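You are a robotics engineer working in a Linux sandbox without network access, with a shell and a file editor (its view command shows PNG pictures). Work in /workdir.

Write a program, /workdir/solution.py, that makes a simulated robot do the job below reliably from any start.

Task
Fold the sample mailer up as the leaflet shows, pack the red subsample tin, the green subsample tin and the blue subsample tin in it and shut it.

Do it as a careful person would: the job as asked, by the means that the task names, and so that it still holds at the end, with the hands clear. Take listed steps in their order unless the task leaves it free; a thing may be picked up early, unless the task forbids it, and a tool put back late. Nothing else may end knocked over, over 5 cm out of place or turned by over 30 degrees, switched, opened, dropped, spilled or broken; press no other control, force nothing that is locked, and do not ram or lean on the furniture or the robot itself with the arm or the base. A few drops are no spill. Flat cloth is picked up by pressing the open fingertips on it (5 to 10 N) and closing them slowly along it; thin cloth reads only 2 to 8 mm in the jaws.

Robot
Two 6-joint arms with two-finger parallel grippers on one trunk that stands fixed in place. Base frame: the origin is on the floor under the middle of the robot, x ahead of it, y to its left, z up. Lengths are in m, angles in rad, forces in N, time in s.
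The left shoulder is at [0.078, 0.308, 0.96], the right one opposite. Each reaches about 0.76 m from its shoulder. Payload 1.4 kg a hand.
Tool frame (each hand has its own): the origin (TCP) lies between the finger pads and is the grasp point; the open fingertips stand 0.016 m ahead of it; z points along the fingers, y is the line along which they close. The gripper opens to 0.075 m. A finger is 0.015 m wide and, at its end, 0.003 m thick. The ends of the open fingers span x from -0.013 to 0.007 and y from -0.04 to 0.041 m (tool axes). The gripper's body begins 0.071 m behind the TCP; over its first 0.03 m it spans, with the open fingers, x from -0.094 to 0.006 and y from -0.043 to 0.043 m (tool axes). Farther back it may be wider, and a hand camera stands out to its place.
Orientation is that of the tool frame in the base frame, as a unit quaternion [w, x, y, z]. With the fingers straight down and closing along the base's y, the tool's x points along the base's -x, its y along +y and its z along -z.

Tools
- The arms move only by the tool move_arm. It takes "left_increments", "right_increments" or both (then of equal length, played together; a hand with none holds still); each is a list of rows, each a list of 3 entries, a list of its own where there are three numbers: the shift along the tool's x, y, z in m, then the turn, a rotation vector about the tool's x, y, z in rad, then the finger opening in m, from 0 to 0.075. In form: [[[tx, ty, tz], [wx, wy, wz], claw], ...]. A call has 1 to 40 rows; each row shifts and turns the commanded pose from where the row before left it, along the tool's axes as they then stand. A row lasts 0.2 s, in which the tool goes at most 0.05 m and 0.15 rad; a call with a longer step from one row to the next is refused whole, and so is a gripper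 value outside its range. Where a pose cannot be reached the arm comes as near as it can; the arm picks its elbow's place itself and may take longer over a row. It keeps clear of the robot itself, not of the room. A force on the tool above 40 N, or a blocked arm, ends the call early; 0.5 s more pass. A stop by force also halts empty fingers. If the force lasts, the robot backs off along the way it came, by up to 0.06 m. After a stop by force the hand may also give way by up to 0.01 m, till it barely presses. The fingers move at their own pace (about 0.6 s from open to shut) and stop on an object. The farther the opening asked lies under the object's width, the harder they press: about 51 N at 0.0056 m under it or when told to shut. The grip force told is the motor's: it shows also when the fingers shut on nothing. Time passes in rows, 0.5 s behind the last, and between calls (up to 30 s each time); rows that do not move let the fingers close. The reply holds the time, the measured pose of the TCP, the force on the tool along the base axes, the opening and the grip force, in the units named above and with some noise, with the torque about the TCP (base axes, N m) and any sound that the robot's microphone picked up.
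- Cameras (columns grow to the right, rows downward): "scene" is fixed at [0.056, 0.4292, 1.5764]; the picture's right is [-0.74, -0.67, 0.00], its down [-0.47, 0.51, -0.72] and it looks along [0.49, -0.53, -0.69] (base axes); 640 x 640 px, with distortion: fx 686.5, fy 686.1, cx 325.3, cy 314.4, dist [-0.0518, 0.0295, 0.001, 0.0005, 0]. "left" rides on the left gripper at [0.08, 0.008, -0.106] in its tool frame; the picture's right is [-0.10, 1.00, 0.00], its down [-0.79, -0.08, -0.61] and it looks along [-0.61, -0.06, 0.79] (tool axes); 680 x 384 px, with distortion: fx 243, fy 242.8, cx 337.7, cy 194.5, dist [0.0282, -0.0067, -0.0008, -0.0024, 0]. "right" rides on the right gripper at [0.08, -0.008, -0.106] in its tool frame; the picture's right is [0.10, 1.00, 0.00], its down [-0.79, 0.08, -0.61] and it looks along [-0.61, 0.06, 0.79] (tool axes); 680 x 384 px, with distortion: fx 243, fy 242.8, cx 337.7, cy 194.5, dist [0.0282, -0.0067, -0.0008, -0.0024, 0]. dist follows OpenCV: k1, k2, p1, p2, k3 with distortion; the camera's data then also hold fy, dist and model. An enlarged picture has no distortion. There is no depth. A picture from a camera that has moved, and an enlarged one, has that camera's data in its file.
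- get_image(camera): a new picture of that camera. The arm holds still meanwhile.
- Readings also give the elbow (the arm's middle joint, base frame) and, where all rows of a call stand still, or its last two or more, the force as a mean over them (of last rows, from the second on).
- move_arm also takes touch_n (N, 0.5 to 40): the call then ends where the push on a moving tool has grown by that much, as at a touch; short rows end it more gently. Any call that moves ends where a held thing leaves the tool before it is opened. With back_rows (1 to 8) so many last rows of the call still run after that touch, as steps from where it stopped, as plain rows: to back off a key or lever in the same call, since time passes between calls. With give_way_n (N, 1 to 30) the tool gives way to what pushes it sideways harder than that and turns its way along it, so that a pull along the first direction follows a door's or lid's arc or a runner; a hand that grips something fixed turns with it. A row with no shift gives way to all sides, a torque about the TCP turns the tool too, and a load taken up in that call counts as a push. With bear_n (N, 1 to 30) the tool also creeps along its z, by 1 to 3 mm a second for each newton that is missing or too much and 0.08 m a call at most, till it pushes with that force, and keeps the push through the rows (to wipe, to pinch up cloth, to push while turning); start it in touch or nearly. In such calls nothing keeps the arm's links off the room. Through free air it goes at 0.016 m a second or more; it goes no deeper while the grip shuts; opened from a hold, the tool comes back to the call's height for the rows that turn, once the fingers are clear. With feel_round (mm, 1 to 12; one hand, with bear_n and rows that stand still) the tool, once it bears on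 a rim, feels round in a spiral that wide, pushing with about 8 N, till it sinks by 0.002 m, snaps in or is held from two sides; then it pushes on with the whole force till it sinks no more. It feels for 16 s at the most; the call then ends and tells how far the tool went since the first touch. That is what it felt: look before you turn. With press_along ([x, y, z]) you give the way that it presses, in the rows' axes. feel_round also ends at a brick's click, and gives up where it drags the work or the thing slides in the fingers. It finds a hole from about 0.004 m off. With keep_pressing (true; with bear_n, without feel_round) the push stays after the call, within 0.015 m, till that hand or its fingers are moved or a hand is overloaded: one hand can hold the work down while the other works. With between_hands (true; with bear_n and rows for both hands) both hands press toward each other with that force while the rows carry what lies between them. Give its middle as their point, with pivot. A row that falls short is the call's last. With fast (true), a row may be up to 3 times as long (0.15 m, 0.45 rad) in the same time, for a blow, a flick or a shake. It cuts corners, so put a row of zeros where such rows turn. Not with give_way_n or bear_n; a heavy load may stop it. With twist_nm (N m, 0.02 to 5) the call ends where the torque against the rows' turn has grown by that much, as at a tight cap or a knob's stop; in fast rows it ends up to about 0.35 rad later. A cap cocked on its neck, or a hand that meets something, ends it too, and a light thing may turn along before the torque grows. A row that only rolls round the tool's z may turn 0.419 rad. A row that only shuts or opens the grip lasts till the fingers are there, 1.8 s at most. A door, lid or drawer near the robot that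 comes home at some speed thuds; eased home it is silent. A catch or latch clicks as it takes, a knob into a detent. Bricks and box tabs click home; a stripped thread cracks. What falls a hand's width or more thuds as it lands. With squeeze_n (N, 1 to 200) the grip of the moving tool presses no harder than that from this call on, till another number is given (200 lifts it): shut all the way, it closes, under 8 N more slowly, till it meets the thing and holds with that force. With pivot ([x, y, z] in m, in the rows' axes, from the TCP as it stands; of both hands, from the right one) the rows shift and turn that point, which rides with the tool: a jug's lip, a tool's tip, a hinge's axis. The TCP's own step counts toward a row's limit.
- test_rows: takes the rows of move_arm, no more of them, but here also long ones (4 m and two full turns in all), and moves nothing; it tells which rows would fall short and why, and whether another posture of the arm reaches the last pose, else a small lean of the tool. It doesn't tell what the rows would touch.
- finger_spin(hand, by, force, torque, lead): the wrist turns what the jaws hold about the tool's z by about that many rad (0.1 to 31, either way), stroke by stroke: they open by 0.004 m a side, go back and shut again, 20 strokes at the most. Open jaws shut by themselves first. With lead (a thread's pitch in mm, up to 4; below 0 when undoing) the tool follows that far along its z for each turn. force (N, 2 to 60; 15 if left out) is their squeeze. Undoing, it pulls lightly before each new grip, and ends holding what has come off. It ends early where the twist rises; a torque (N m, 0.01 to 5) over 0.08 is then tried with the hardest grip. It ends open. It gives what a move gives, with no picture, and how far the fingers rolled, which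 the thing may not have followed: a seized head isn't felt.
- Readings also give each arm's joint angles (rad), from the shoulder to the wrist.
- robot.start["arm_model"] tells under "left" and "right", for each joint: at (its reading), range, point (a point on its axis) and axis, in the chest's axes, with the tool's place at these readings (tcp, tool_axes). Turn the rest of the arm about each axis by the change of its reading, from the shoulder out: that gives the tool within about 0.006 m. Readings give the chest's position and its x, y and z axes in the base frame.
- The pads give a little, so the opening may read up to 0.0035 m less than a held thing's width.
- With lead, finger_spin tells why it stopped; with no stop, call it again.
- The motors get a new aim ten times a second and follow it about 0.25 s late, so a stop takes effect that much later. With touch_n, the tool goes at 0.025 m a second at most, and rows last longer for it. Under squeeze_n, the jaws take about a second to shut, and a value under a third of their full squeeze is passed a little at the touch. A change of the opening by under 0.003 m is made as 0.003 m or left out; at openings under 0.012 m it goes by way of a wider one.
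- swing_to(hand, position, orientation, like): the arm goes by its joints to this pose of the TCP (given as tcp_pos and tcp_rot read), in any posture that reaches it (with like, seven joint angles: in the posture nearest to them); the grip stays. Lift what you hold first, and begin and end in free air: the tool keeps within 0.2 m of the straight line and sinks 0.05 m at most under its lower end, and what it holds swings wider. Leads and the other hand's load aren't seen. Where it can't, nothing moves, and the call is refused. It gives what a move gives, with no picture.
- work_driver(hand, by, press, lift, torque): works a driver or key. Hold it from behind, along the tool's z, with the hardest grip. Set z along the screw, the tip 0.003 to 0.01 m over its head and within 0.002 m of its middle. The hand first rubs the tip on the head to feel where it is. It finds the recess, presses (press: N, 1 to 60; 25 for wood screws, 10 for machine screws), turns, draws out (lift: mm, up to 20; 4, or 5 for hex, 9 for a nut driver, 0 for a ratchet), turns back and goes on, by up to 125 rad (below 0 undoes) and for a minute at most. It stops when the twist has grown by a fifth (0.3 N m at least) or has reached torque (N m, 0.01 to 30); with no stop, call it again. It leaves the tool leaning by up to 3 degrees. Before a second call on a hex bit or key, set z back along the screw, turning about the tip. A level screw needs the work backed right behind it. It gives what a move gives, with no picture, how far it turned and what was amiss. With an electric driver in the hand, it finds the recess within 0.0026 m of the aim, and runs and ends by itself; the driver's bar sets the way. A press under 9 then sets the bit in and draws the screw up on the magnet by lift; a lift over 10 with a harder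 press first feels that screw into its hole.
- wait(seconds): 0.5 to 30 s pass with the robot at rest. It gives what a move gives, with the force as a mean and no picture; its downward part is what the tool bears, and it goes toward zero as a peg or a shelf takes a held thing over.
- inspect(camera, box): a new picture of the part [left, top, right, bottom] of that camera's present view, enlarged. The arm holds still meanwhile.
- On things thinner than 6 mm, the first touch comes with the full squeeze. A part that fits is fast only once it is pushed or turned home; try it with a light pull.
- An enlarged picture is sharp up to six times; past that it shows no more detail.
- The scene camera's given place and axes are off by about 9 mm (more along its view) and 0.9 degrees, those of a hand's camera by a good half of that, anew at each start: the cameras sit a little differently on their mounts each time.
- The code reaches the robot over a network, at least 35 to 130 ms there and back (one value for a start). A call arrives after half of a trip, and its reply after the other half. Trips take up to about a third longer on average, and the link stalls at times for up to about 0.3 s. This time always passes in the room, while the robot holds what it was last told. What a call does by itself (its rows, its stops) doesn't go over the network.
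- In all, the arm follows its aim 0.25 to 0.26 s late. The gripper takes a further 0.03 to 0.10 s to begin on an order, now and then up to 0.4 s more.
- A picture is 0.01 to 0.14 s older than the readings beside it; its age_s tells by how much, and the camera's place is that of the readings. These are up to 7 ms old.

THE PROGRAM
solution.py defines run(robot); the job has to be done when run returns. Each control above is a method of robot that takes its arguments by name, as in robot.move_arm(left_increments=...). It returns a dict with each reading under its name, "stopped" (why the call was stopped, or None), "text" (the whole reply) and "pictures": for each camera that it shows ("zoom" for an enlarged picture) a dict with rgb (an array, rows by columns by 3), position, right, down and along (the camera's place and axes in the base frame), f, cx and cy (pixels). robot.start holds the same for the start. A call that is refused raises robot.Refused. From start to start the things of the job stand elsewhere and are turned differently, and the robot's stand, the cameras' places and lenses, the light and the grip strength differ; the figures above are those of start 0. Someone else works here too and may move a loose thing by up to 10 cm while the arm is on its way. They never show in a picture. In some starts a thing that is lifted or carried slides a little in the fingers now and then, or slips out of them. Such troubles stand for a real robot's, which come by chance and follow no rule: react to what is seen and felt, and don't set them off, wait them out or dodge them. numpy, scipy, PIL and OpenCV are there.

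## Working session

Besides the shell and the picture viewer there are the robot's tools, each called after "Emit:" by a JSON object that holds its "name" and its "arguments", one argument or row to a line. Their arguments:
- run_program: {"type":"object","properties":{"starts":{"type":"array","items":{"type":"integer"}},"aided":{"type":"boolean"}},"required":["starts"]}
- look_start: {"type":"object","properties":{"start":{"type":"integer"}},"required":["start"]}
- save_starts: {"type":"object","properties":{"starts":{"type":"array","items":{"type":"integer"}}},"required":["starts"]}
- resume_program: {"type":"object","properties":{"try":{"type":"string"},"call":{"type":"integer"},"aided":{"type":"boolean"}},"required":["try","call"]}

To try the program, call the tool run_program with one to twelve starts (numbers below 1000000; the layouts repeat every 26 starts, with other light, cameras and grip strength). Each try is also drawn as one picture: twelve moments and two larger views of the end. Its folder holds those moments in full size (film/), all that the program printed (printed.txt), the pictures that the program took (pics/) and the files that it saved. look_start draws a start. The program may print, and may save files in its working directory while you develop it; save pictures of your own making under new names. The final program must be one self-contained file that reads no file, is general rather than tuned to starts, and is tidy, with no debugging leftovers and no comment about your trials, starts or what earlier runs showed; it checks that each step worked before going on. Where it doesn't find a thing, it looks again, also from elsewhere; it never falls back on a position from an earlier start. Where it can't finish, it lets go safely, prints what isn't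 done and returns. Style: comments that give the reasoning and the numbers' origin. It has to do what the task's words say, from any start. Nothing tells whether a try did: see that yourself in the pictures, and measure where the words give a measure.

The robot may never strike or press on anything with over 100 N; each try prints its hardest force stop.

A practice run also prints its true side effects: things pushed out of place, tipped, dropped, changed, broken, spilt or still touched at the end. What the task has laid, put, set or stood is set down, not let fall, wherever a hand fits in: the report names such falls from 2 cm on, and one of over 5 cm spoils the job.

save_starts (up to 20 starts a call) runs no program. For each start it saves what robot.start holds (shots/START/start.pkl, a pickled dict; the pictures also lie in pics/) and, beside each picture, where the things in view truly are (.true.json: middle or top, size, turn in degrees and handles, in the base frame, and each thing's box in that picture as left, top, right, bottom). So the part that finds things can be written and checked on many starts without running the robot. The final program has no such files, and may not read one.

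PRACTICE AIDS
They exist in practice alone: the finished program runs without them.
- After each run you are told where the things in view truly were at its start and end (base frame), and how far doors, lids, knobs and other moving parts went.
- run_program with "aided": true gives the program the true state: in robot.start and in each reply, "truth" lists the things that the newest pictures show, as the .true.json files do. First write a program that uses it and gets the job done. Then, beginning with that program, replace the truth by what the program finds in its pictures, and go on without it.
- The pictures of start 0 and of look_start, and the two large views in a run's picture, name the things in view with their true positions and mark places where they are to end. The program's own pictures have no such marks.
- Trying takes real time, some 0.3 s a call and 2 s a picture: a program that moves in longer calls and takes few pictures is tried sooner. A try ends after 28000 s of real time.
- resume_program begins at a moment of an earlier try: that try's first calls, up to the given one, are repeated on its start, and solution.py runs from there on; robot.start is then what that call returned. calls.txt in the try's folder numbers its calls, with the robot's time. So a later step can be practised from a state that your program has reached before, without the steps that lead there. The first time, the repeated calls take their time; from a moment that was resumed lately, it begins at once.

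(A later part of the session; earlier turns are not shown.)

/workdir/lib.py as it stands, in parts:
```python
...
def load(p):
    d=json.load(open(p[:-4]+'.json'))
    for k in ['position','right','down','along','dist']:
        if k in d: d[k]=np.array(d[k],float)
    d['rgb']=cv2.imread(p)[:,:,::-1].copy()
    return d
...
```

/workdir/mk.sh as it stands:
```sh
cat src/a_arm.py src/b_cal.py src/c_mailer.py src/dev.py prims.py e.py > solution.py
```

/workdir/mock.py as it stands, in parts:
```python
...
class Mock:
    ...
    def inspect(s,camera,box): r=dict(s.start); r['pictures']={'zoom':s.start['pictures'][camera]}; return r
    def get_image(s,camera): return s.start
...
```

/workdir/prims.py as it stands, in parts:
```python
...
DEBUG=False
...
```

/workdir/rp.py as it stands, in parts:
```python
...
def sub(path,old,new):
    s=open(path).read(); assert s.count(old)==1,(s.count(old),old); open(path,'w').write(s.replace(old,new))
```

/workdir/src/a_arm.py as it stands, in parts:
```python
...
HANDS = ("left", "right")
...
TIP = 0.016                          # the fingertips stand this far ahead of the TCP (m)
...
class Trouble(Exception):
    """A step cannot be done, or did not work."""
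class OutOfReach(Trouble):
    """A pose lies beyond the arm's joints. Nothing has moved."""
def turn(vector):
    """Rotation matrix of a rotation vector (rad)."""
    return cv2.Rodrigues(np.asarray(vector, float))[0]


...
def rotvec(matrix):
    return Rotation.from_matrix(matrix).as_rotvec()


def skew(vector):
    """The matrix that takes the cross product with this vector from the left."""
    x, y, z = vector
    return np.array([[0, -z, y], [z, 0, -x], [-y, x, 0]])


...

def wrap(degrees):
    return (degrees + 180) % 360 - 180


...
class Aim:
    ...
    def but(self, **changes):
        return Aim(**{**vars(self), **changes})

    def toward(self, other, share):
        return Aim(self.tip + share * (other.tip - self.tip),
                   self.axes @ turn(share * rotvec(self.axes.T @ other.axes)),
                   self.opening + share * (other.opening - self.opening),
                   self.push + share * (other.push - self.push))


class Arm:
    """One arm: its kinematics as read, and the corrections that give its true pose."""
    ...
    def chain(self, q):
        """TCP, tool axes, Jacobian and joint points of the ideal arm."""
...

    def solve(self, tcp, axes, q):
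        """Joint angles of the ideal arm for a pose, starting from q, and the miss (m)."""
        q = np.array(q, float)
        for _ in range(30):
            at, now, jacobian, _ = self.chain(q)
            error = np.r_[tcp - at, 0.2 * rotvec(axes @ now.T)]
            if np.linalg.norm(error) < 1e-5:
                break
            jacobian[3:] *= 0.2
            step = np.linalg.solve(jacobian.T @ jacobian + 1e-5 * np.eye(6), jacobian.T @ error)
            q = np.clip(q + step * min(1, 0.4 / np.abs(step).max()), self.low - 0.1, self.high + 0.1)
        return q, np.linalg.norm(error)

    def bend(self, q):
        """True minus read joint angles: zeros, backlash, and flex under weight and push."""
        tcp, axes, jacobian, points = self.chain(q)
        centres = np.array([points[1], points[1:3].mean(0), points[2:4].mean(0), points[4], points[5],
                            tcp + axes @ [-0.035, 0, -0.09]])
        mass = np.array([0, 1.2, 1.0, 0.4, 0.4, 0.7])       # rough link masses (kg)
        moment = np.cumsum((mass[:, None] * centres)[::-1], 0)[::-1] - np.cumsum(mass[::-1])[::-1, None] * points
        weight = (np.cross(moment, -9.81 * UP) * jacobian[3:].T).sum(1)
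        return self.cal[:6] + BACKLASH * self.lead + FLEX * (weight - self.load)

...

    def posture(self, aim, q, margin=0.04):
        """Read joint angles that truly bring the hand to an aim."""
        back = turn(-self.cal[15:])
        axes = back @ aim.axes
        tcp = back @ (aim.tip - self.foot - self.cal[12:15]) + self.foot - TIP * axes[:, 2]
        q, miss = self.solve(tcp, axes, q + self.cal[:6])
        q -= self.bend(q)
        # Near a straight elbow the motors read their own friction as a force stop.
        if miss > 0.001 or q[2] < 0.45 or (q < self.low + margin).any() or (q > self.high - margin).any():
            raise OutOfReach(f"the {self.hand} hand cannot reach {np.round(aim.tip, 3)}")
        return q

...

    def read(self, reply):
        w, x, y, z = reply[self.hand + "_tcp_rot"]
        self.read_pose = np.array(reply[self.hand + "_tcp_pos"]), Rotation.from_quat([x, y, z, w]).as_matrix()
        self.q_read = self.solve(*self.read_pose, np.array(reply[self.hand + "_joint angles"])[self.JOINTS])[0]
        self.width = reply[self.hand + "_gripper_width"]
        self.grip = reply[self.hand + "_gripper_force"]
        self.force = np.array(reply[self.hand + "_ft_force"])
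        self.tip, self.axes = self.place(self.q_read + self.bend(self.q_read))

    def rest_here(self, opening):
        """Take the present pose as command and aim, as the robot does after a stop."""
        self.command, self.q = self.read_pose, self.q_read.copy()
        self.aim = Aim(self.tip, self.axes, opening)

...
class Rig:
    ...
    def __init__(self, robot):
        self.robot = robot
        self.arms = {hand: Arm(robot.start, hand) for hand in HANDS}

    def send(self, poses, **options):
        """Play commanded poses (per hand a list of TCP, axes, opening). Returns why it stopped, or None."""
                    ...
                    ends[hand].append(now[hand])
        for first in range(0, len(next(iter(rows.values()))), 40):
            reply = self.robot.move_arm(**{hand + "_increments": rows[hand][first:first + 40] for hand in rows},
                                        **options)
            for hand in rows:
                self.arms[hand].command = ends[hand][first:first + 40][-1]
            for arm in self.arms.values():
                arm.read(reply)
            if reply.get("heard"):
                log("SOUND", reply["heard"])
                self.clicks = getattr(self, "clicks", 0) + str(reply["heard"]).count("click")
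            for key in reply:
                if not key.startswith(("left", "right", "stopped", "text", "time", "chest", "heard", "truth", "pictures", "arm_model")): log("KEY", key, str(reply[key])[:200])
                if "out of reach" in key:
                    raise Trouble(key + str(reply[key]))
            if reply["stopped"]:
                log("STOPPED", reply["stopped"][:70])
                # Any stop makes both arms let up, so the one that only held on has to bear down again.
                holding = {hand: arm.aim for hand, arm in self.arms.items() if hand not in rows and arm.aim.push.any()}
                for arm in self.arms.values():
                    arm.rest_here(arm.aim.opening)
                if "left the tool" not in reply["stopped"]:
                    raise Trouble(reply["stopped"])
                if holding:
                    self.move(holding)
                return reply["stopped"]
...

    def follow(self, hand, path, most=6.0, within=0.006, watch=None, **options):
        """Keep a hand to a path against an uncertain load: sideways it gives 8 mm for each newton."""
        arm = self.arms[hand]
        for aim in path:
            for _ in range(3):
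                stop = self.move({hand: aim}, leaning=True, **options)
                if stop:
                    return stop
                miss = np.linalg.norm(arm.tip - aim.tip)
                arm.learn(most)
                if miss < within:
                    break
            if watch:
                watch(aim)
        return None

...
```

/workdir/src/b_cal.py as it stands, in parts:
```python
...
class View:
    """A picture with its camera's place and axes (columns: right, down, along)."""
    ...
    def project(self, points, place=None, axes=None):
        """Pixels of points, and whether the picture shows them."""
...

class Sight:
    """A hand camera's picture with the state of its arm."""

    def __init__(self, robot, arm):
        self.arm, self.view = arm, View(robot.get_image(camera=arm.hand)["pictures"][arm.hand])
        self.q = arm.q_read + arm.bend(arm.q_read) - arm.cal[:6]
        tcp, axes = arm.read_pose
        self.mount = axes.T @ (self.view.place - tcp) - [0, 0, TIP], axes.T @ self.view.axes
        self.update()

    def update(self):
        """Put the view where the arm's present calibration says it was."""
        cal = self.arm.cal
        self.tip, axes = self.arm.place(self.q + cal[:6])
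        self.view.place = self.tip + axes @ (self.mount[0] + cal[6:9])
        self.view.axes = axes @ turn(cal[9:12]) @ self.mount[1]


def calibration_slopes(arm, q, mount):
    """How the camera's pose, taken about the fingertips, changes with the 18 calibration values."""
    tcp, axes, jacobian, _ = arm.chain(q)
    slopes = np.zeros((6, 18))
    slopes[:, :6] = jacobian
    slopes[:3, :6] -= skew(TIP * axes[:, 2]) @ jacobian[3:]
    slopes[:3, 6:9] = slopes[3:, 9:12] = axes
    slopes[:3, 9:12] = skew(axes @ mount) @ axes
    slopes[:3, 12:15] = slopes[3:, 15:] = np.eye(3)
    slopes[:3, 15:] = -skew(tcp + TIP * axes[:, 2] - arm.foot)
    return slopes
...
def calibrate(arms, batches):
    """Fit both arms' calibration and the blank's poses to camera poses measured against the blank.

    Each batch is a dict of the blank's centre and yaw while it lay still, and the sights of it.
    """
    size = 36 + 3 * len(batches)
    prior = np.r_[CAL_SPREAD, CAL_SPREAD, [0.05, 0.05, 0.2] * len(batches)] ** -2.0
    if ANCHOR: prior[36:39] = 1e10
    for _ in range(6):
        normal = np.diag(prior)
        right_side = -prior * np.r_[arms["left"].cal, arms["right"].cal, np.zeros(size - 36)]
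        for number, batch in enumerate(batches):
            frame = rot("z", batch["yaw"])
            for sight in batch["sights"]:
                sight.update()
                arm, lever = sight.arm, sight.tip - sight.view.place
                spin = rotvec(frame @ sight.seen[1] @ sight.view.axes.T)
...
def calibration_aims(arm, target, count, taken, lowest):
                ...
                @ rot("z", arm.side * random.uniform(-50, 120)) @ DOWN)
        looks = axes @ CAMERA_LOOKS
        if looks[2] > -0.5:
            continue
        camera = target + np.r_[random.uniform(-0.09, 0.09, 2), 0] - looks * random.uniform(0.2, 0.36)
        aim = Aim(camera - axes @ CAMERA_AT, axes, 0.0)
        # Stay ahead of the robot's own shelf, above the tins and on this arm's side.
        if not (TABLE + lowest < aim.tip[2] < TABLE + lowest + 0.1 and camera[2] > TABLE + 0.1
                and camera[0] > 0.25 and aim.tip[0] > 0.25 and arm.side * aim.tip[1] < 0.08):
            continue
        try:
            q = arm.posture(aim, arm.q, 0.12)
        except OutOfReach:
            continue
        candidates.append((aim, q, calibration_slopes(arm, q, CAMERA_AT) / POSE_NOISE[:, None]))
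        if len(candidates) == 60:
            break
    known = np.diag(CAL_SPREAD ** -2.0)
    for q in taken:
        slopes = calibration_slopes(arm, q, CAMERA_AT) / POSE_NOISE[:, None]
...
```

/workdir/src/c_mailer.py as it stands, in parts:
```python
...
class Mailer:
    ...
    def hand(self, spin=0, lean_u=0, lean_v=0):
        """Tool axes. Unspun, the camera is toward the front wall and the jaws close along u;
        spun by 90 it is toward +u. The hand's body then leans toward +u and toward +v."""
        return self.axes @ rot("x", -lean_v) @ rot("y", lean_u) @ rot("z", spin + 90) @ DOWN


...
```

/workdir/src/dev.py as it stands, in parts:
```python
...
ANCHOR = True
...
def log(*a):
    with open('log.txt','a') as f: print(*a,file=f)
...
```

View /workdir/v/m.png

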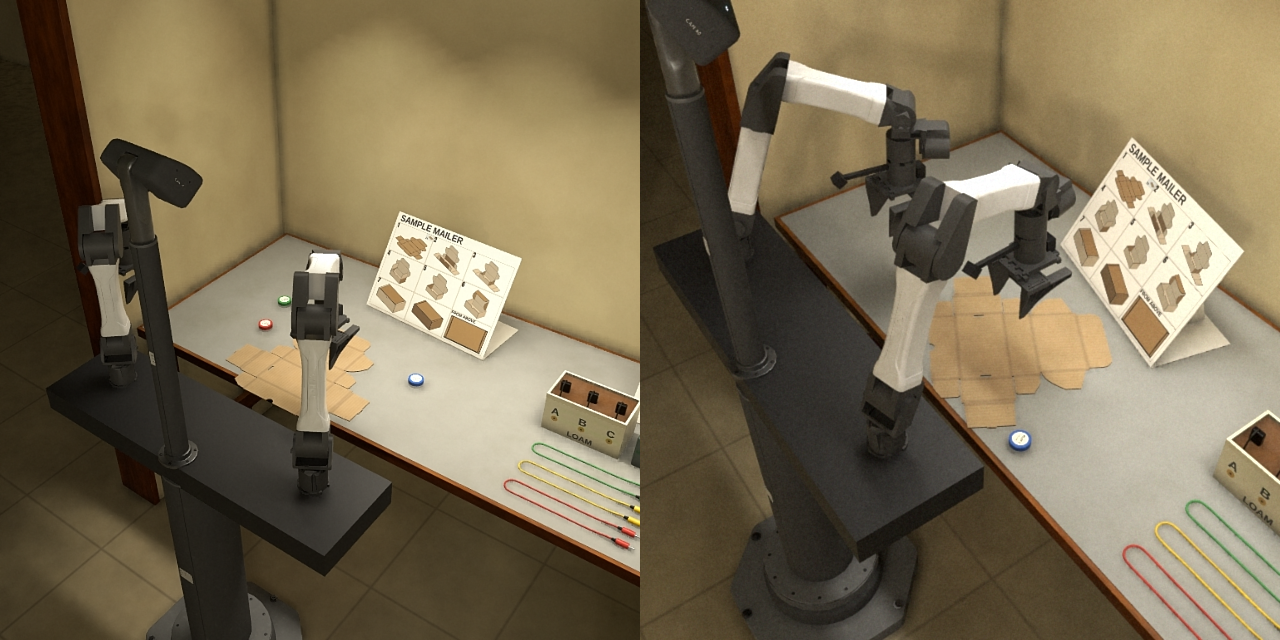

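```bash
cd /workdir && mkdir -p old/src_099 && cp src/*.py old/src_099/ && cp mock.py mk.sh k.py old/src_099/ && cat rp.py && python3 - <<'EOF'
import re
p='/workdir/src/a_arm.py'; s=open(p).read()
a=s.index('    def solve(self'); b=s.index('    def bend(self')
s=s[:a]+'''    def solve(self, tcp, axes, q, bounds=(-np.inf, np.inf)):
        """Joint angles of the ideal arm for a pose, starting from q, and the miss (m, degrees).

        Where a joint is at its bound, the fingertips keep their place and the hand leans.
        """
        q, (low, high) = np.clip(q, *bounds), bounds
        for _ in range(40):
            at, now, jacobian, _ = self.chain(q)
            error = np.r_[tcp - at + TIP * (axes - now)[:, 2], 0.02 * rotvec(axes @ now.T)]
            jacobian = np.r_[jacobian[:3] - skew(TIP * now[:, 2]) @ jacobian[3:], 0.02 * jacobian[3:]]
            for _ in range(3):
                step = np.linalg.solve(jacobian.T @ jacobian + 1e-6 * np.eye(6), jacobian.T @ error)
                stuck = (q <= low) & (step < 0) | (q >= high) & (step > 0)
                if not stuck.any():
                    break
                jacobian[:, stuck] = 0
            if np.abs(step).max() < 3e-5:
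                break
            q = np.clip(q + step * min(1, 0.3 / np.abs(step).max()), low, high)
        return q, np.linalg.norm(error[:3]), math.degrees(np.linalg.norm(error[3:]) / 0.02)

'''+s[b:]
a=s.index('    def posture(self'); b=s.index('    def read(self')
s=s[:a]+'''    def posture(self, aim, q, margin=0.04, lean=12):
        """Read joint angles that truly bring the hand to an aim, if need be leaning by so many degrees."""
        back = turn(-self.cal[15:])
        axes = back @ aim.axes
        tcp = back @ (aim.tip - self.foot - self.cal[12:15]) + self.foot - TIP * axes[:, 2]
        low = self.low + margin
        low[2] = 0.41 + margin      # near a straight elbow the motors read their own friction as a force stop
        bend = self.bend(q)
        q, miss, self.leant = self.solve(tcp, axes, q + bend, (low + bend, self.high - margin + bend))
        if miss > 0.0015 or self.leant > lean:
            raise OutOfReach(f"the {self.hand} hand cannot reach {np.round(aim.tip, 3)}")
        return q - self.bend(q)

    def reaches(self, aims, margin=0.06):
        q = self.q
        try:
            for aim in aims:
                q = self.posture(aim, q, margin, lean=0.5)
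        except OutOfReach:
            return False
        return True

'''+s[b:]
a=s.index('            if reply.get("heard"):'); b=s.index('                # Any stop makes')
s=s[:a]+'''            self.clicks += str(reply.get("heard")).count("click")
            if any("out of reach" in key for key in reply):
                for arm in self.arms.values():
                    arm.rest_here(arm.aim.opening)
                raise Trouble("an arm fell short of its way")
            if reply["stopped"]:
'''+s[b:]
s=s.replace('''        self.arms = {hand: Arm(robot.start, hand) for hand in HANDS}
''','''        self.arms = {hand: Arm(robot.start, hand) for hand in HANDS}
        self.clicks = 0
''')
s=re.sub(r'\n *if DEBUG: log[^\n]*','',s)
s=s.replace('''    def toward(self, other, share):''','''    def shifted(self, by):
        return self.but(tip=self.tip + by)

    def drawn_back(self, distance):
        return self.shifted(-distance * self.axes[:, 2])

    def toward(self, other, share):''')
s=s.replace("def follow(self, hand, path, most=6.0, within=0.006, watch=None, **options):","def follow(self, hand, path, most=6.0, within=0.006, **options):").replace('''            if watch:
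                watch(aim)
''','')
s=s.replace('''def wrap(degrees):''','''def sin(degrees):
    return math.sin(math.radians(degrees))


def cos(degrees):
    return math.cos(math.radians(degrees))


def wrap(degrees):''')
open(p,'w').write(s)

p='/workdir/src/b_cal.py'; s=open(p).read()
s=s.replace("    if ANCHOR: prior[36:39] = 1e10\n","")
a=s.index('class Sight:'); b=s.index('    def update(self):')
s=s[:a]+'''class Sight:
    """A hand camera's picture with the state of its arm. Given points, it is enlarged to frame them."""

    def __init__(self, robot, arm, points=None):
        self.arm = arm
        if points is None:
            self.take(robot.get_image(camera=arm.hand), arm.hand)
            return
        self.take(robot.start, arm.hand, past=True)
        pixels, shown = self.view.project(points)
        size = np.array(self.view.rgb.shape[1::-1])
        first, last = (pixels[shown].min(0), pixels[shown].max(0)) if shown.any() else (0 * size, size)
        half = min(max(((last - first) / size).max() + 0.04, 0.2), 0.99) * size / 2
        middle = np.clip((first + last) / 2, half, size - 1 - half)
        self.take(robot.inspect(camera=arm.hand, box=np.r_[middle - half, middle + half].astype(int).tolist()), "zoom")

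    def take(self, reply, name, past=False):
        """Adopt a reply's picture. A past one only tells how the camera sits on the hand."""
        arm = self.arm
        if not past:
            arm.read(reply)
        self.view = View(reply["pictures"][name])
        self.q = arm.q_read + arm.bend(arm.q_read) - arm.cal[:6]
        tcp, axes = arm.pose_in(reply)
        self.mount = axes.T @ (self.view.place - tcp) - [0, 0, TIP], axes.T @ self.view.axes
        self.update()

'''+s[b:]
s=s.replace('''and camera[0] > 0.25 and aim.tip[0] > 0.25 and arm.side * aim.tip[1] < 0.08):''','''and camera[0] > 0.25 and aim.tip[0] > 0.25 and arm.side * aim.tip[1] < 0.08
                and max(camera[1], aim.tip[1]) < 0.34):''').replace("q = arm.posture(aim, arm.q, 0.12)","q = arm.posture(aim, arm.q, 0.12, lean=0.5)")
open(p,'w').write(s)
p='/workdir/src/a_arm.py'; s=open(p).read()
s=s.replace('''    def read(self, reply):
        w, x, y, z = reply[self.hand + "_tcp_rot"]
        self.read_pose = np.array(reply[self.hand + "_tcp_pos"]), Rotation.from_quat([x, y, z, w]).as_matrix()
''','''    def pose_in(self, reply):
        w, x, y, z = reply[self.hand + "_tcp_rot"]
        return np.array(reply[self.hand + "_tcp_pos"]), Rotation.from_quat([x, y, z, w]).as_matrix()

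    def read(self, reply):
        self.read_pose = self.pose_in(reply)
''')
open(p,'w').write(s)
EOF
cat runs/099*/pics/637_zoom.json; echo; cat shots/15/pics/000_right.json; echo; python3 -c "
import json
for t in json.load(open('/workdir/shots/15/pics/000_scene.true.json'))['things']: print(t)" | cut -c1-330 | head -24
```

```text
import re
def rep(path,name,new):
    s=open(path).read(); a=s.index('def '+name+'('); m=re.search(r'\n(?=\S)',s[a:]); b=a+m.end() if m else len(s)
    open(path,'w').write(s[:a]+new.strip('\n')+'\n'+s[b:])
def sub(path,old,new):
    s=open(path).read(); assert s.count(old)==1,(s.count(old),old); open(path,'w').write(s.replace(old,new))
{"position": [0.4611, 0.2739, 0.8665], "right": [0.98, -0.076, 0.184], "down": [-0.1601, 0.2473, 0.9557], "along": [-0.1181, -0.966, 0.2302], "f": 412.1, "cx": 335.1, "cy": 324.6, "age_s": 0.097}
{"position": [0.2266, -0.1385, 1.1032], "right": [-0.1084, 0.9941, 0.0047], "down": [0.7948, 0.0839, 0.6011], "along": [0.597, 0.0689, -0.7992], "f": 243.0, "cx": 337.7, "cy": 194.5, "fy": 242.8, "dist": [0.0282, -0.0067, -0.0008, -0.0024, 0], "model": "radial", "age_s": 0.09}
{'name': 'sample mailer', 'centre': [0.427, -0.042, 0.741], 'size': [0.186, 0.103, 0.003], 'yaw': -97.0, 'tilt': 0, 'foot_top_z': [0.74, 0.743], 'box': [252, 339, 320, 413]}
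{'name': 'subsample tin', 'centre': [0.498, 0.216, 0.749], 'size': [0.042, 0.042, 0.019], 'yaw': -120.0, 'tilt': 0, 'foot_top_z': [0.74, 0.759], 'box': [284, 283, 304, 299]}
{'name': 'sample mailer inside', 'top': [0.431, -0.042, 0.743], 'size': [0.142, 0.076], 'yaw': -97.0}
{'name': 'subsample tin', 'centre': [0.609, 0.157, 0.749], 'size': [0.042, 0.042, 0.019], 'yaw': -179.0, 'tilt': 0, 'foot_top_z': [0.74, 0.759], 'box': [341, 289, 361, 306]}
{'name': 'subsample tin', 'centre': [0.563, -0.313, 0.749], 'size': [0.042, 0.042, 0.019], 'yaw': -100.0, 'tilt': 0, 'foot_top_z': [0.74, 0.759], 'box': [402, 456, 434, 489]}
{'name': 'sample mailer left front ear', 'centre': [0.361, 0.079, 0.741], 'handles': [[0.367, 0.096, 0.741]], 'moves': 'turns', 'axis': [0.99, -0.12, 0.0], 'pivot': [0.357, 0.057, 0.741], 'now': -0.0, 'shut_open': [90.0, 0.0], 'box': [222, 331, 251, 348]}
{'name': 'sample mailer left inner wall', 'centre': [0.448, 0.144, 0.741], 'handles': [[0.451, 0.164, 0.741]], 'moves': 'turns', 'axis': [0.99, -0.12, 0.0], 'pivot': [0.445, 0.116, 0.741], 'now': -0.0, 'shut_open': [90.0, 0.0], 'box': [253, 305, 302, 324]}
{'name': 'sample mailer left wall top', 'centre': [0.445, 0.112, 0.741], 'moves': 'turns', 'axis': [0.99, -0.12, 0.0], 'pivot': [0.444, 0.109, 0.741], 'now': -0.0, 'shut_open': [90.0, 0.0], 'box': [253, 320, 303, 327]}
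{'name': 'sample mailer left outer wall', 'centre': [0.441, 0.08, 0.741], 'moves': 'turns', 'axis': [0.99, -0.12, 0.0], 'pivot': [0.438, 0.051, 0.741], 'now': -0.0, 'shut_open': [90.0, 0.0], 'box': [251, 322, 308, 344]}
{'name': 'sample mailer right front ear', 'centre': [0.336, -0.144, 0.741], 'handles': [[0.337, -0.161, 0.741]], 'moves': 'turns', 'axis': [-0.99, 0.12, 0.0], 'pivot': [0.336, -0.121, 0.741], 'now': -0.0, 'shut_open': [90.0, 0.0], 'box': [220, 412, 254, 437]}
{'name': 'sample mailer front wall', 'centre': [0.347, -0.032, 0.741], 'moves': 'turns', 'axis': [0.12, 0.99, 0.0], 'pivot': [0.376, -0.036, 0.741], 'now': 0.0, 'shut_open': [90.0, 0.0], 'box': [218, 345, 255, 417]}
{'name': 'sample mailer right outer wall', 'centre': [0.413, -0.163, 0.741], 'moves': 'turns', 'axis': [-0.99, 0.12, 0.0], 'pivot': [0.416, -0.134, 0.741], 'now': -0.0, 'shut_open': [90.0, 0.0], 'box': [255, 406, 326, 441]}
{'name': 'sample mailer left back ear', 'centre': [0.518, 0.061, 0.741], 'handles': [[0.517, 0.078, 0.741]], 'moves': 'turns', 'axis': [0.99, -0.12, 0.0], 'pivot': [0.518, 0.038, 0.741], 'now': 0.0, 'shut_open': [90.0, 0.0], 'box': [307, 324, 337, 339]}
{'name': 'sample mailer right wall top', 'centre': [0.409, -0.195, 0.741], 'moves': 'turns', 'axis': [-0.99, 0.12, 0.0], 'pivot': [0.41, -0.192, 0.741], 'now': -0.0, 'shut_open': [90.0, 0.0], 'box': [258, 432, 324, 444]}
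{'name': 'sample mailer right inner wall', 'centre': [0.406, -0.227, 0.741], 'handles': [[0.403, -0.247, 0.741]], 'moves': 'turns', 'axis': [-0.99, 0.12, 0.0], 'pivot': [0.409, -0.199, 0.741], 'now': -0.0, 'shut_open': [90.0, 0.0], 'box': [258, 435, 327, 473]}
{'name': 'sample mailer right back ear', 'centre': [0.493, -0.162, 0.741], 'handles': [[0.487, -0.179, 0.741]], 'moves': 'turns', 'axis': [-0.99, 0.12, 0.0], 'pivot': [0.497, -0.14, 0.741], 'now': 0.0, 'shut_open': [90.0, 0.0], 'box': [322, 401, 355, 426]}
```

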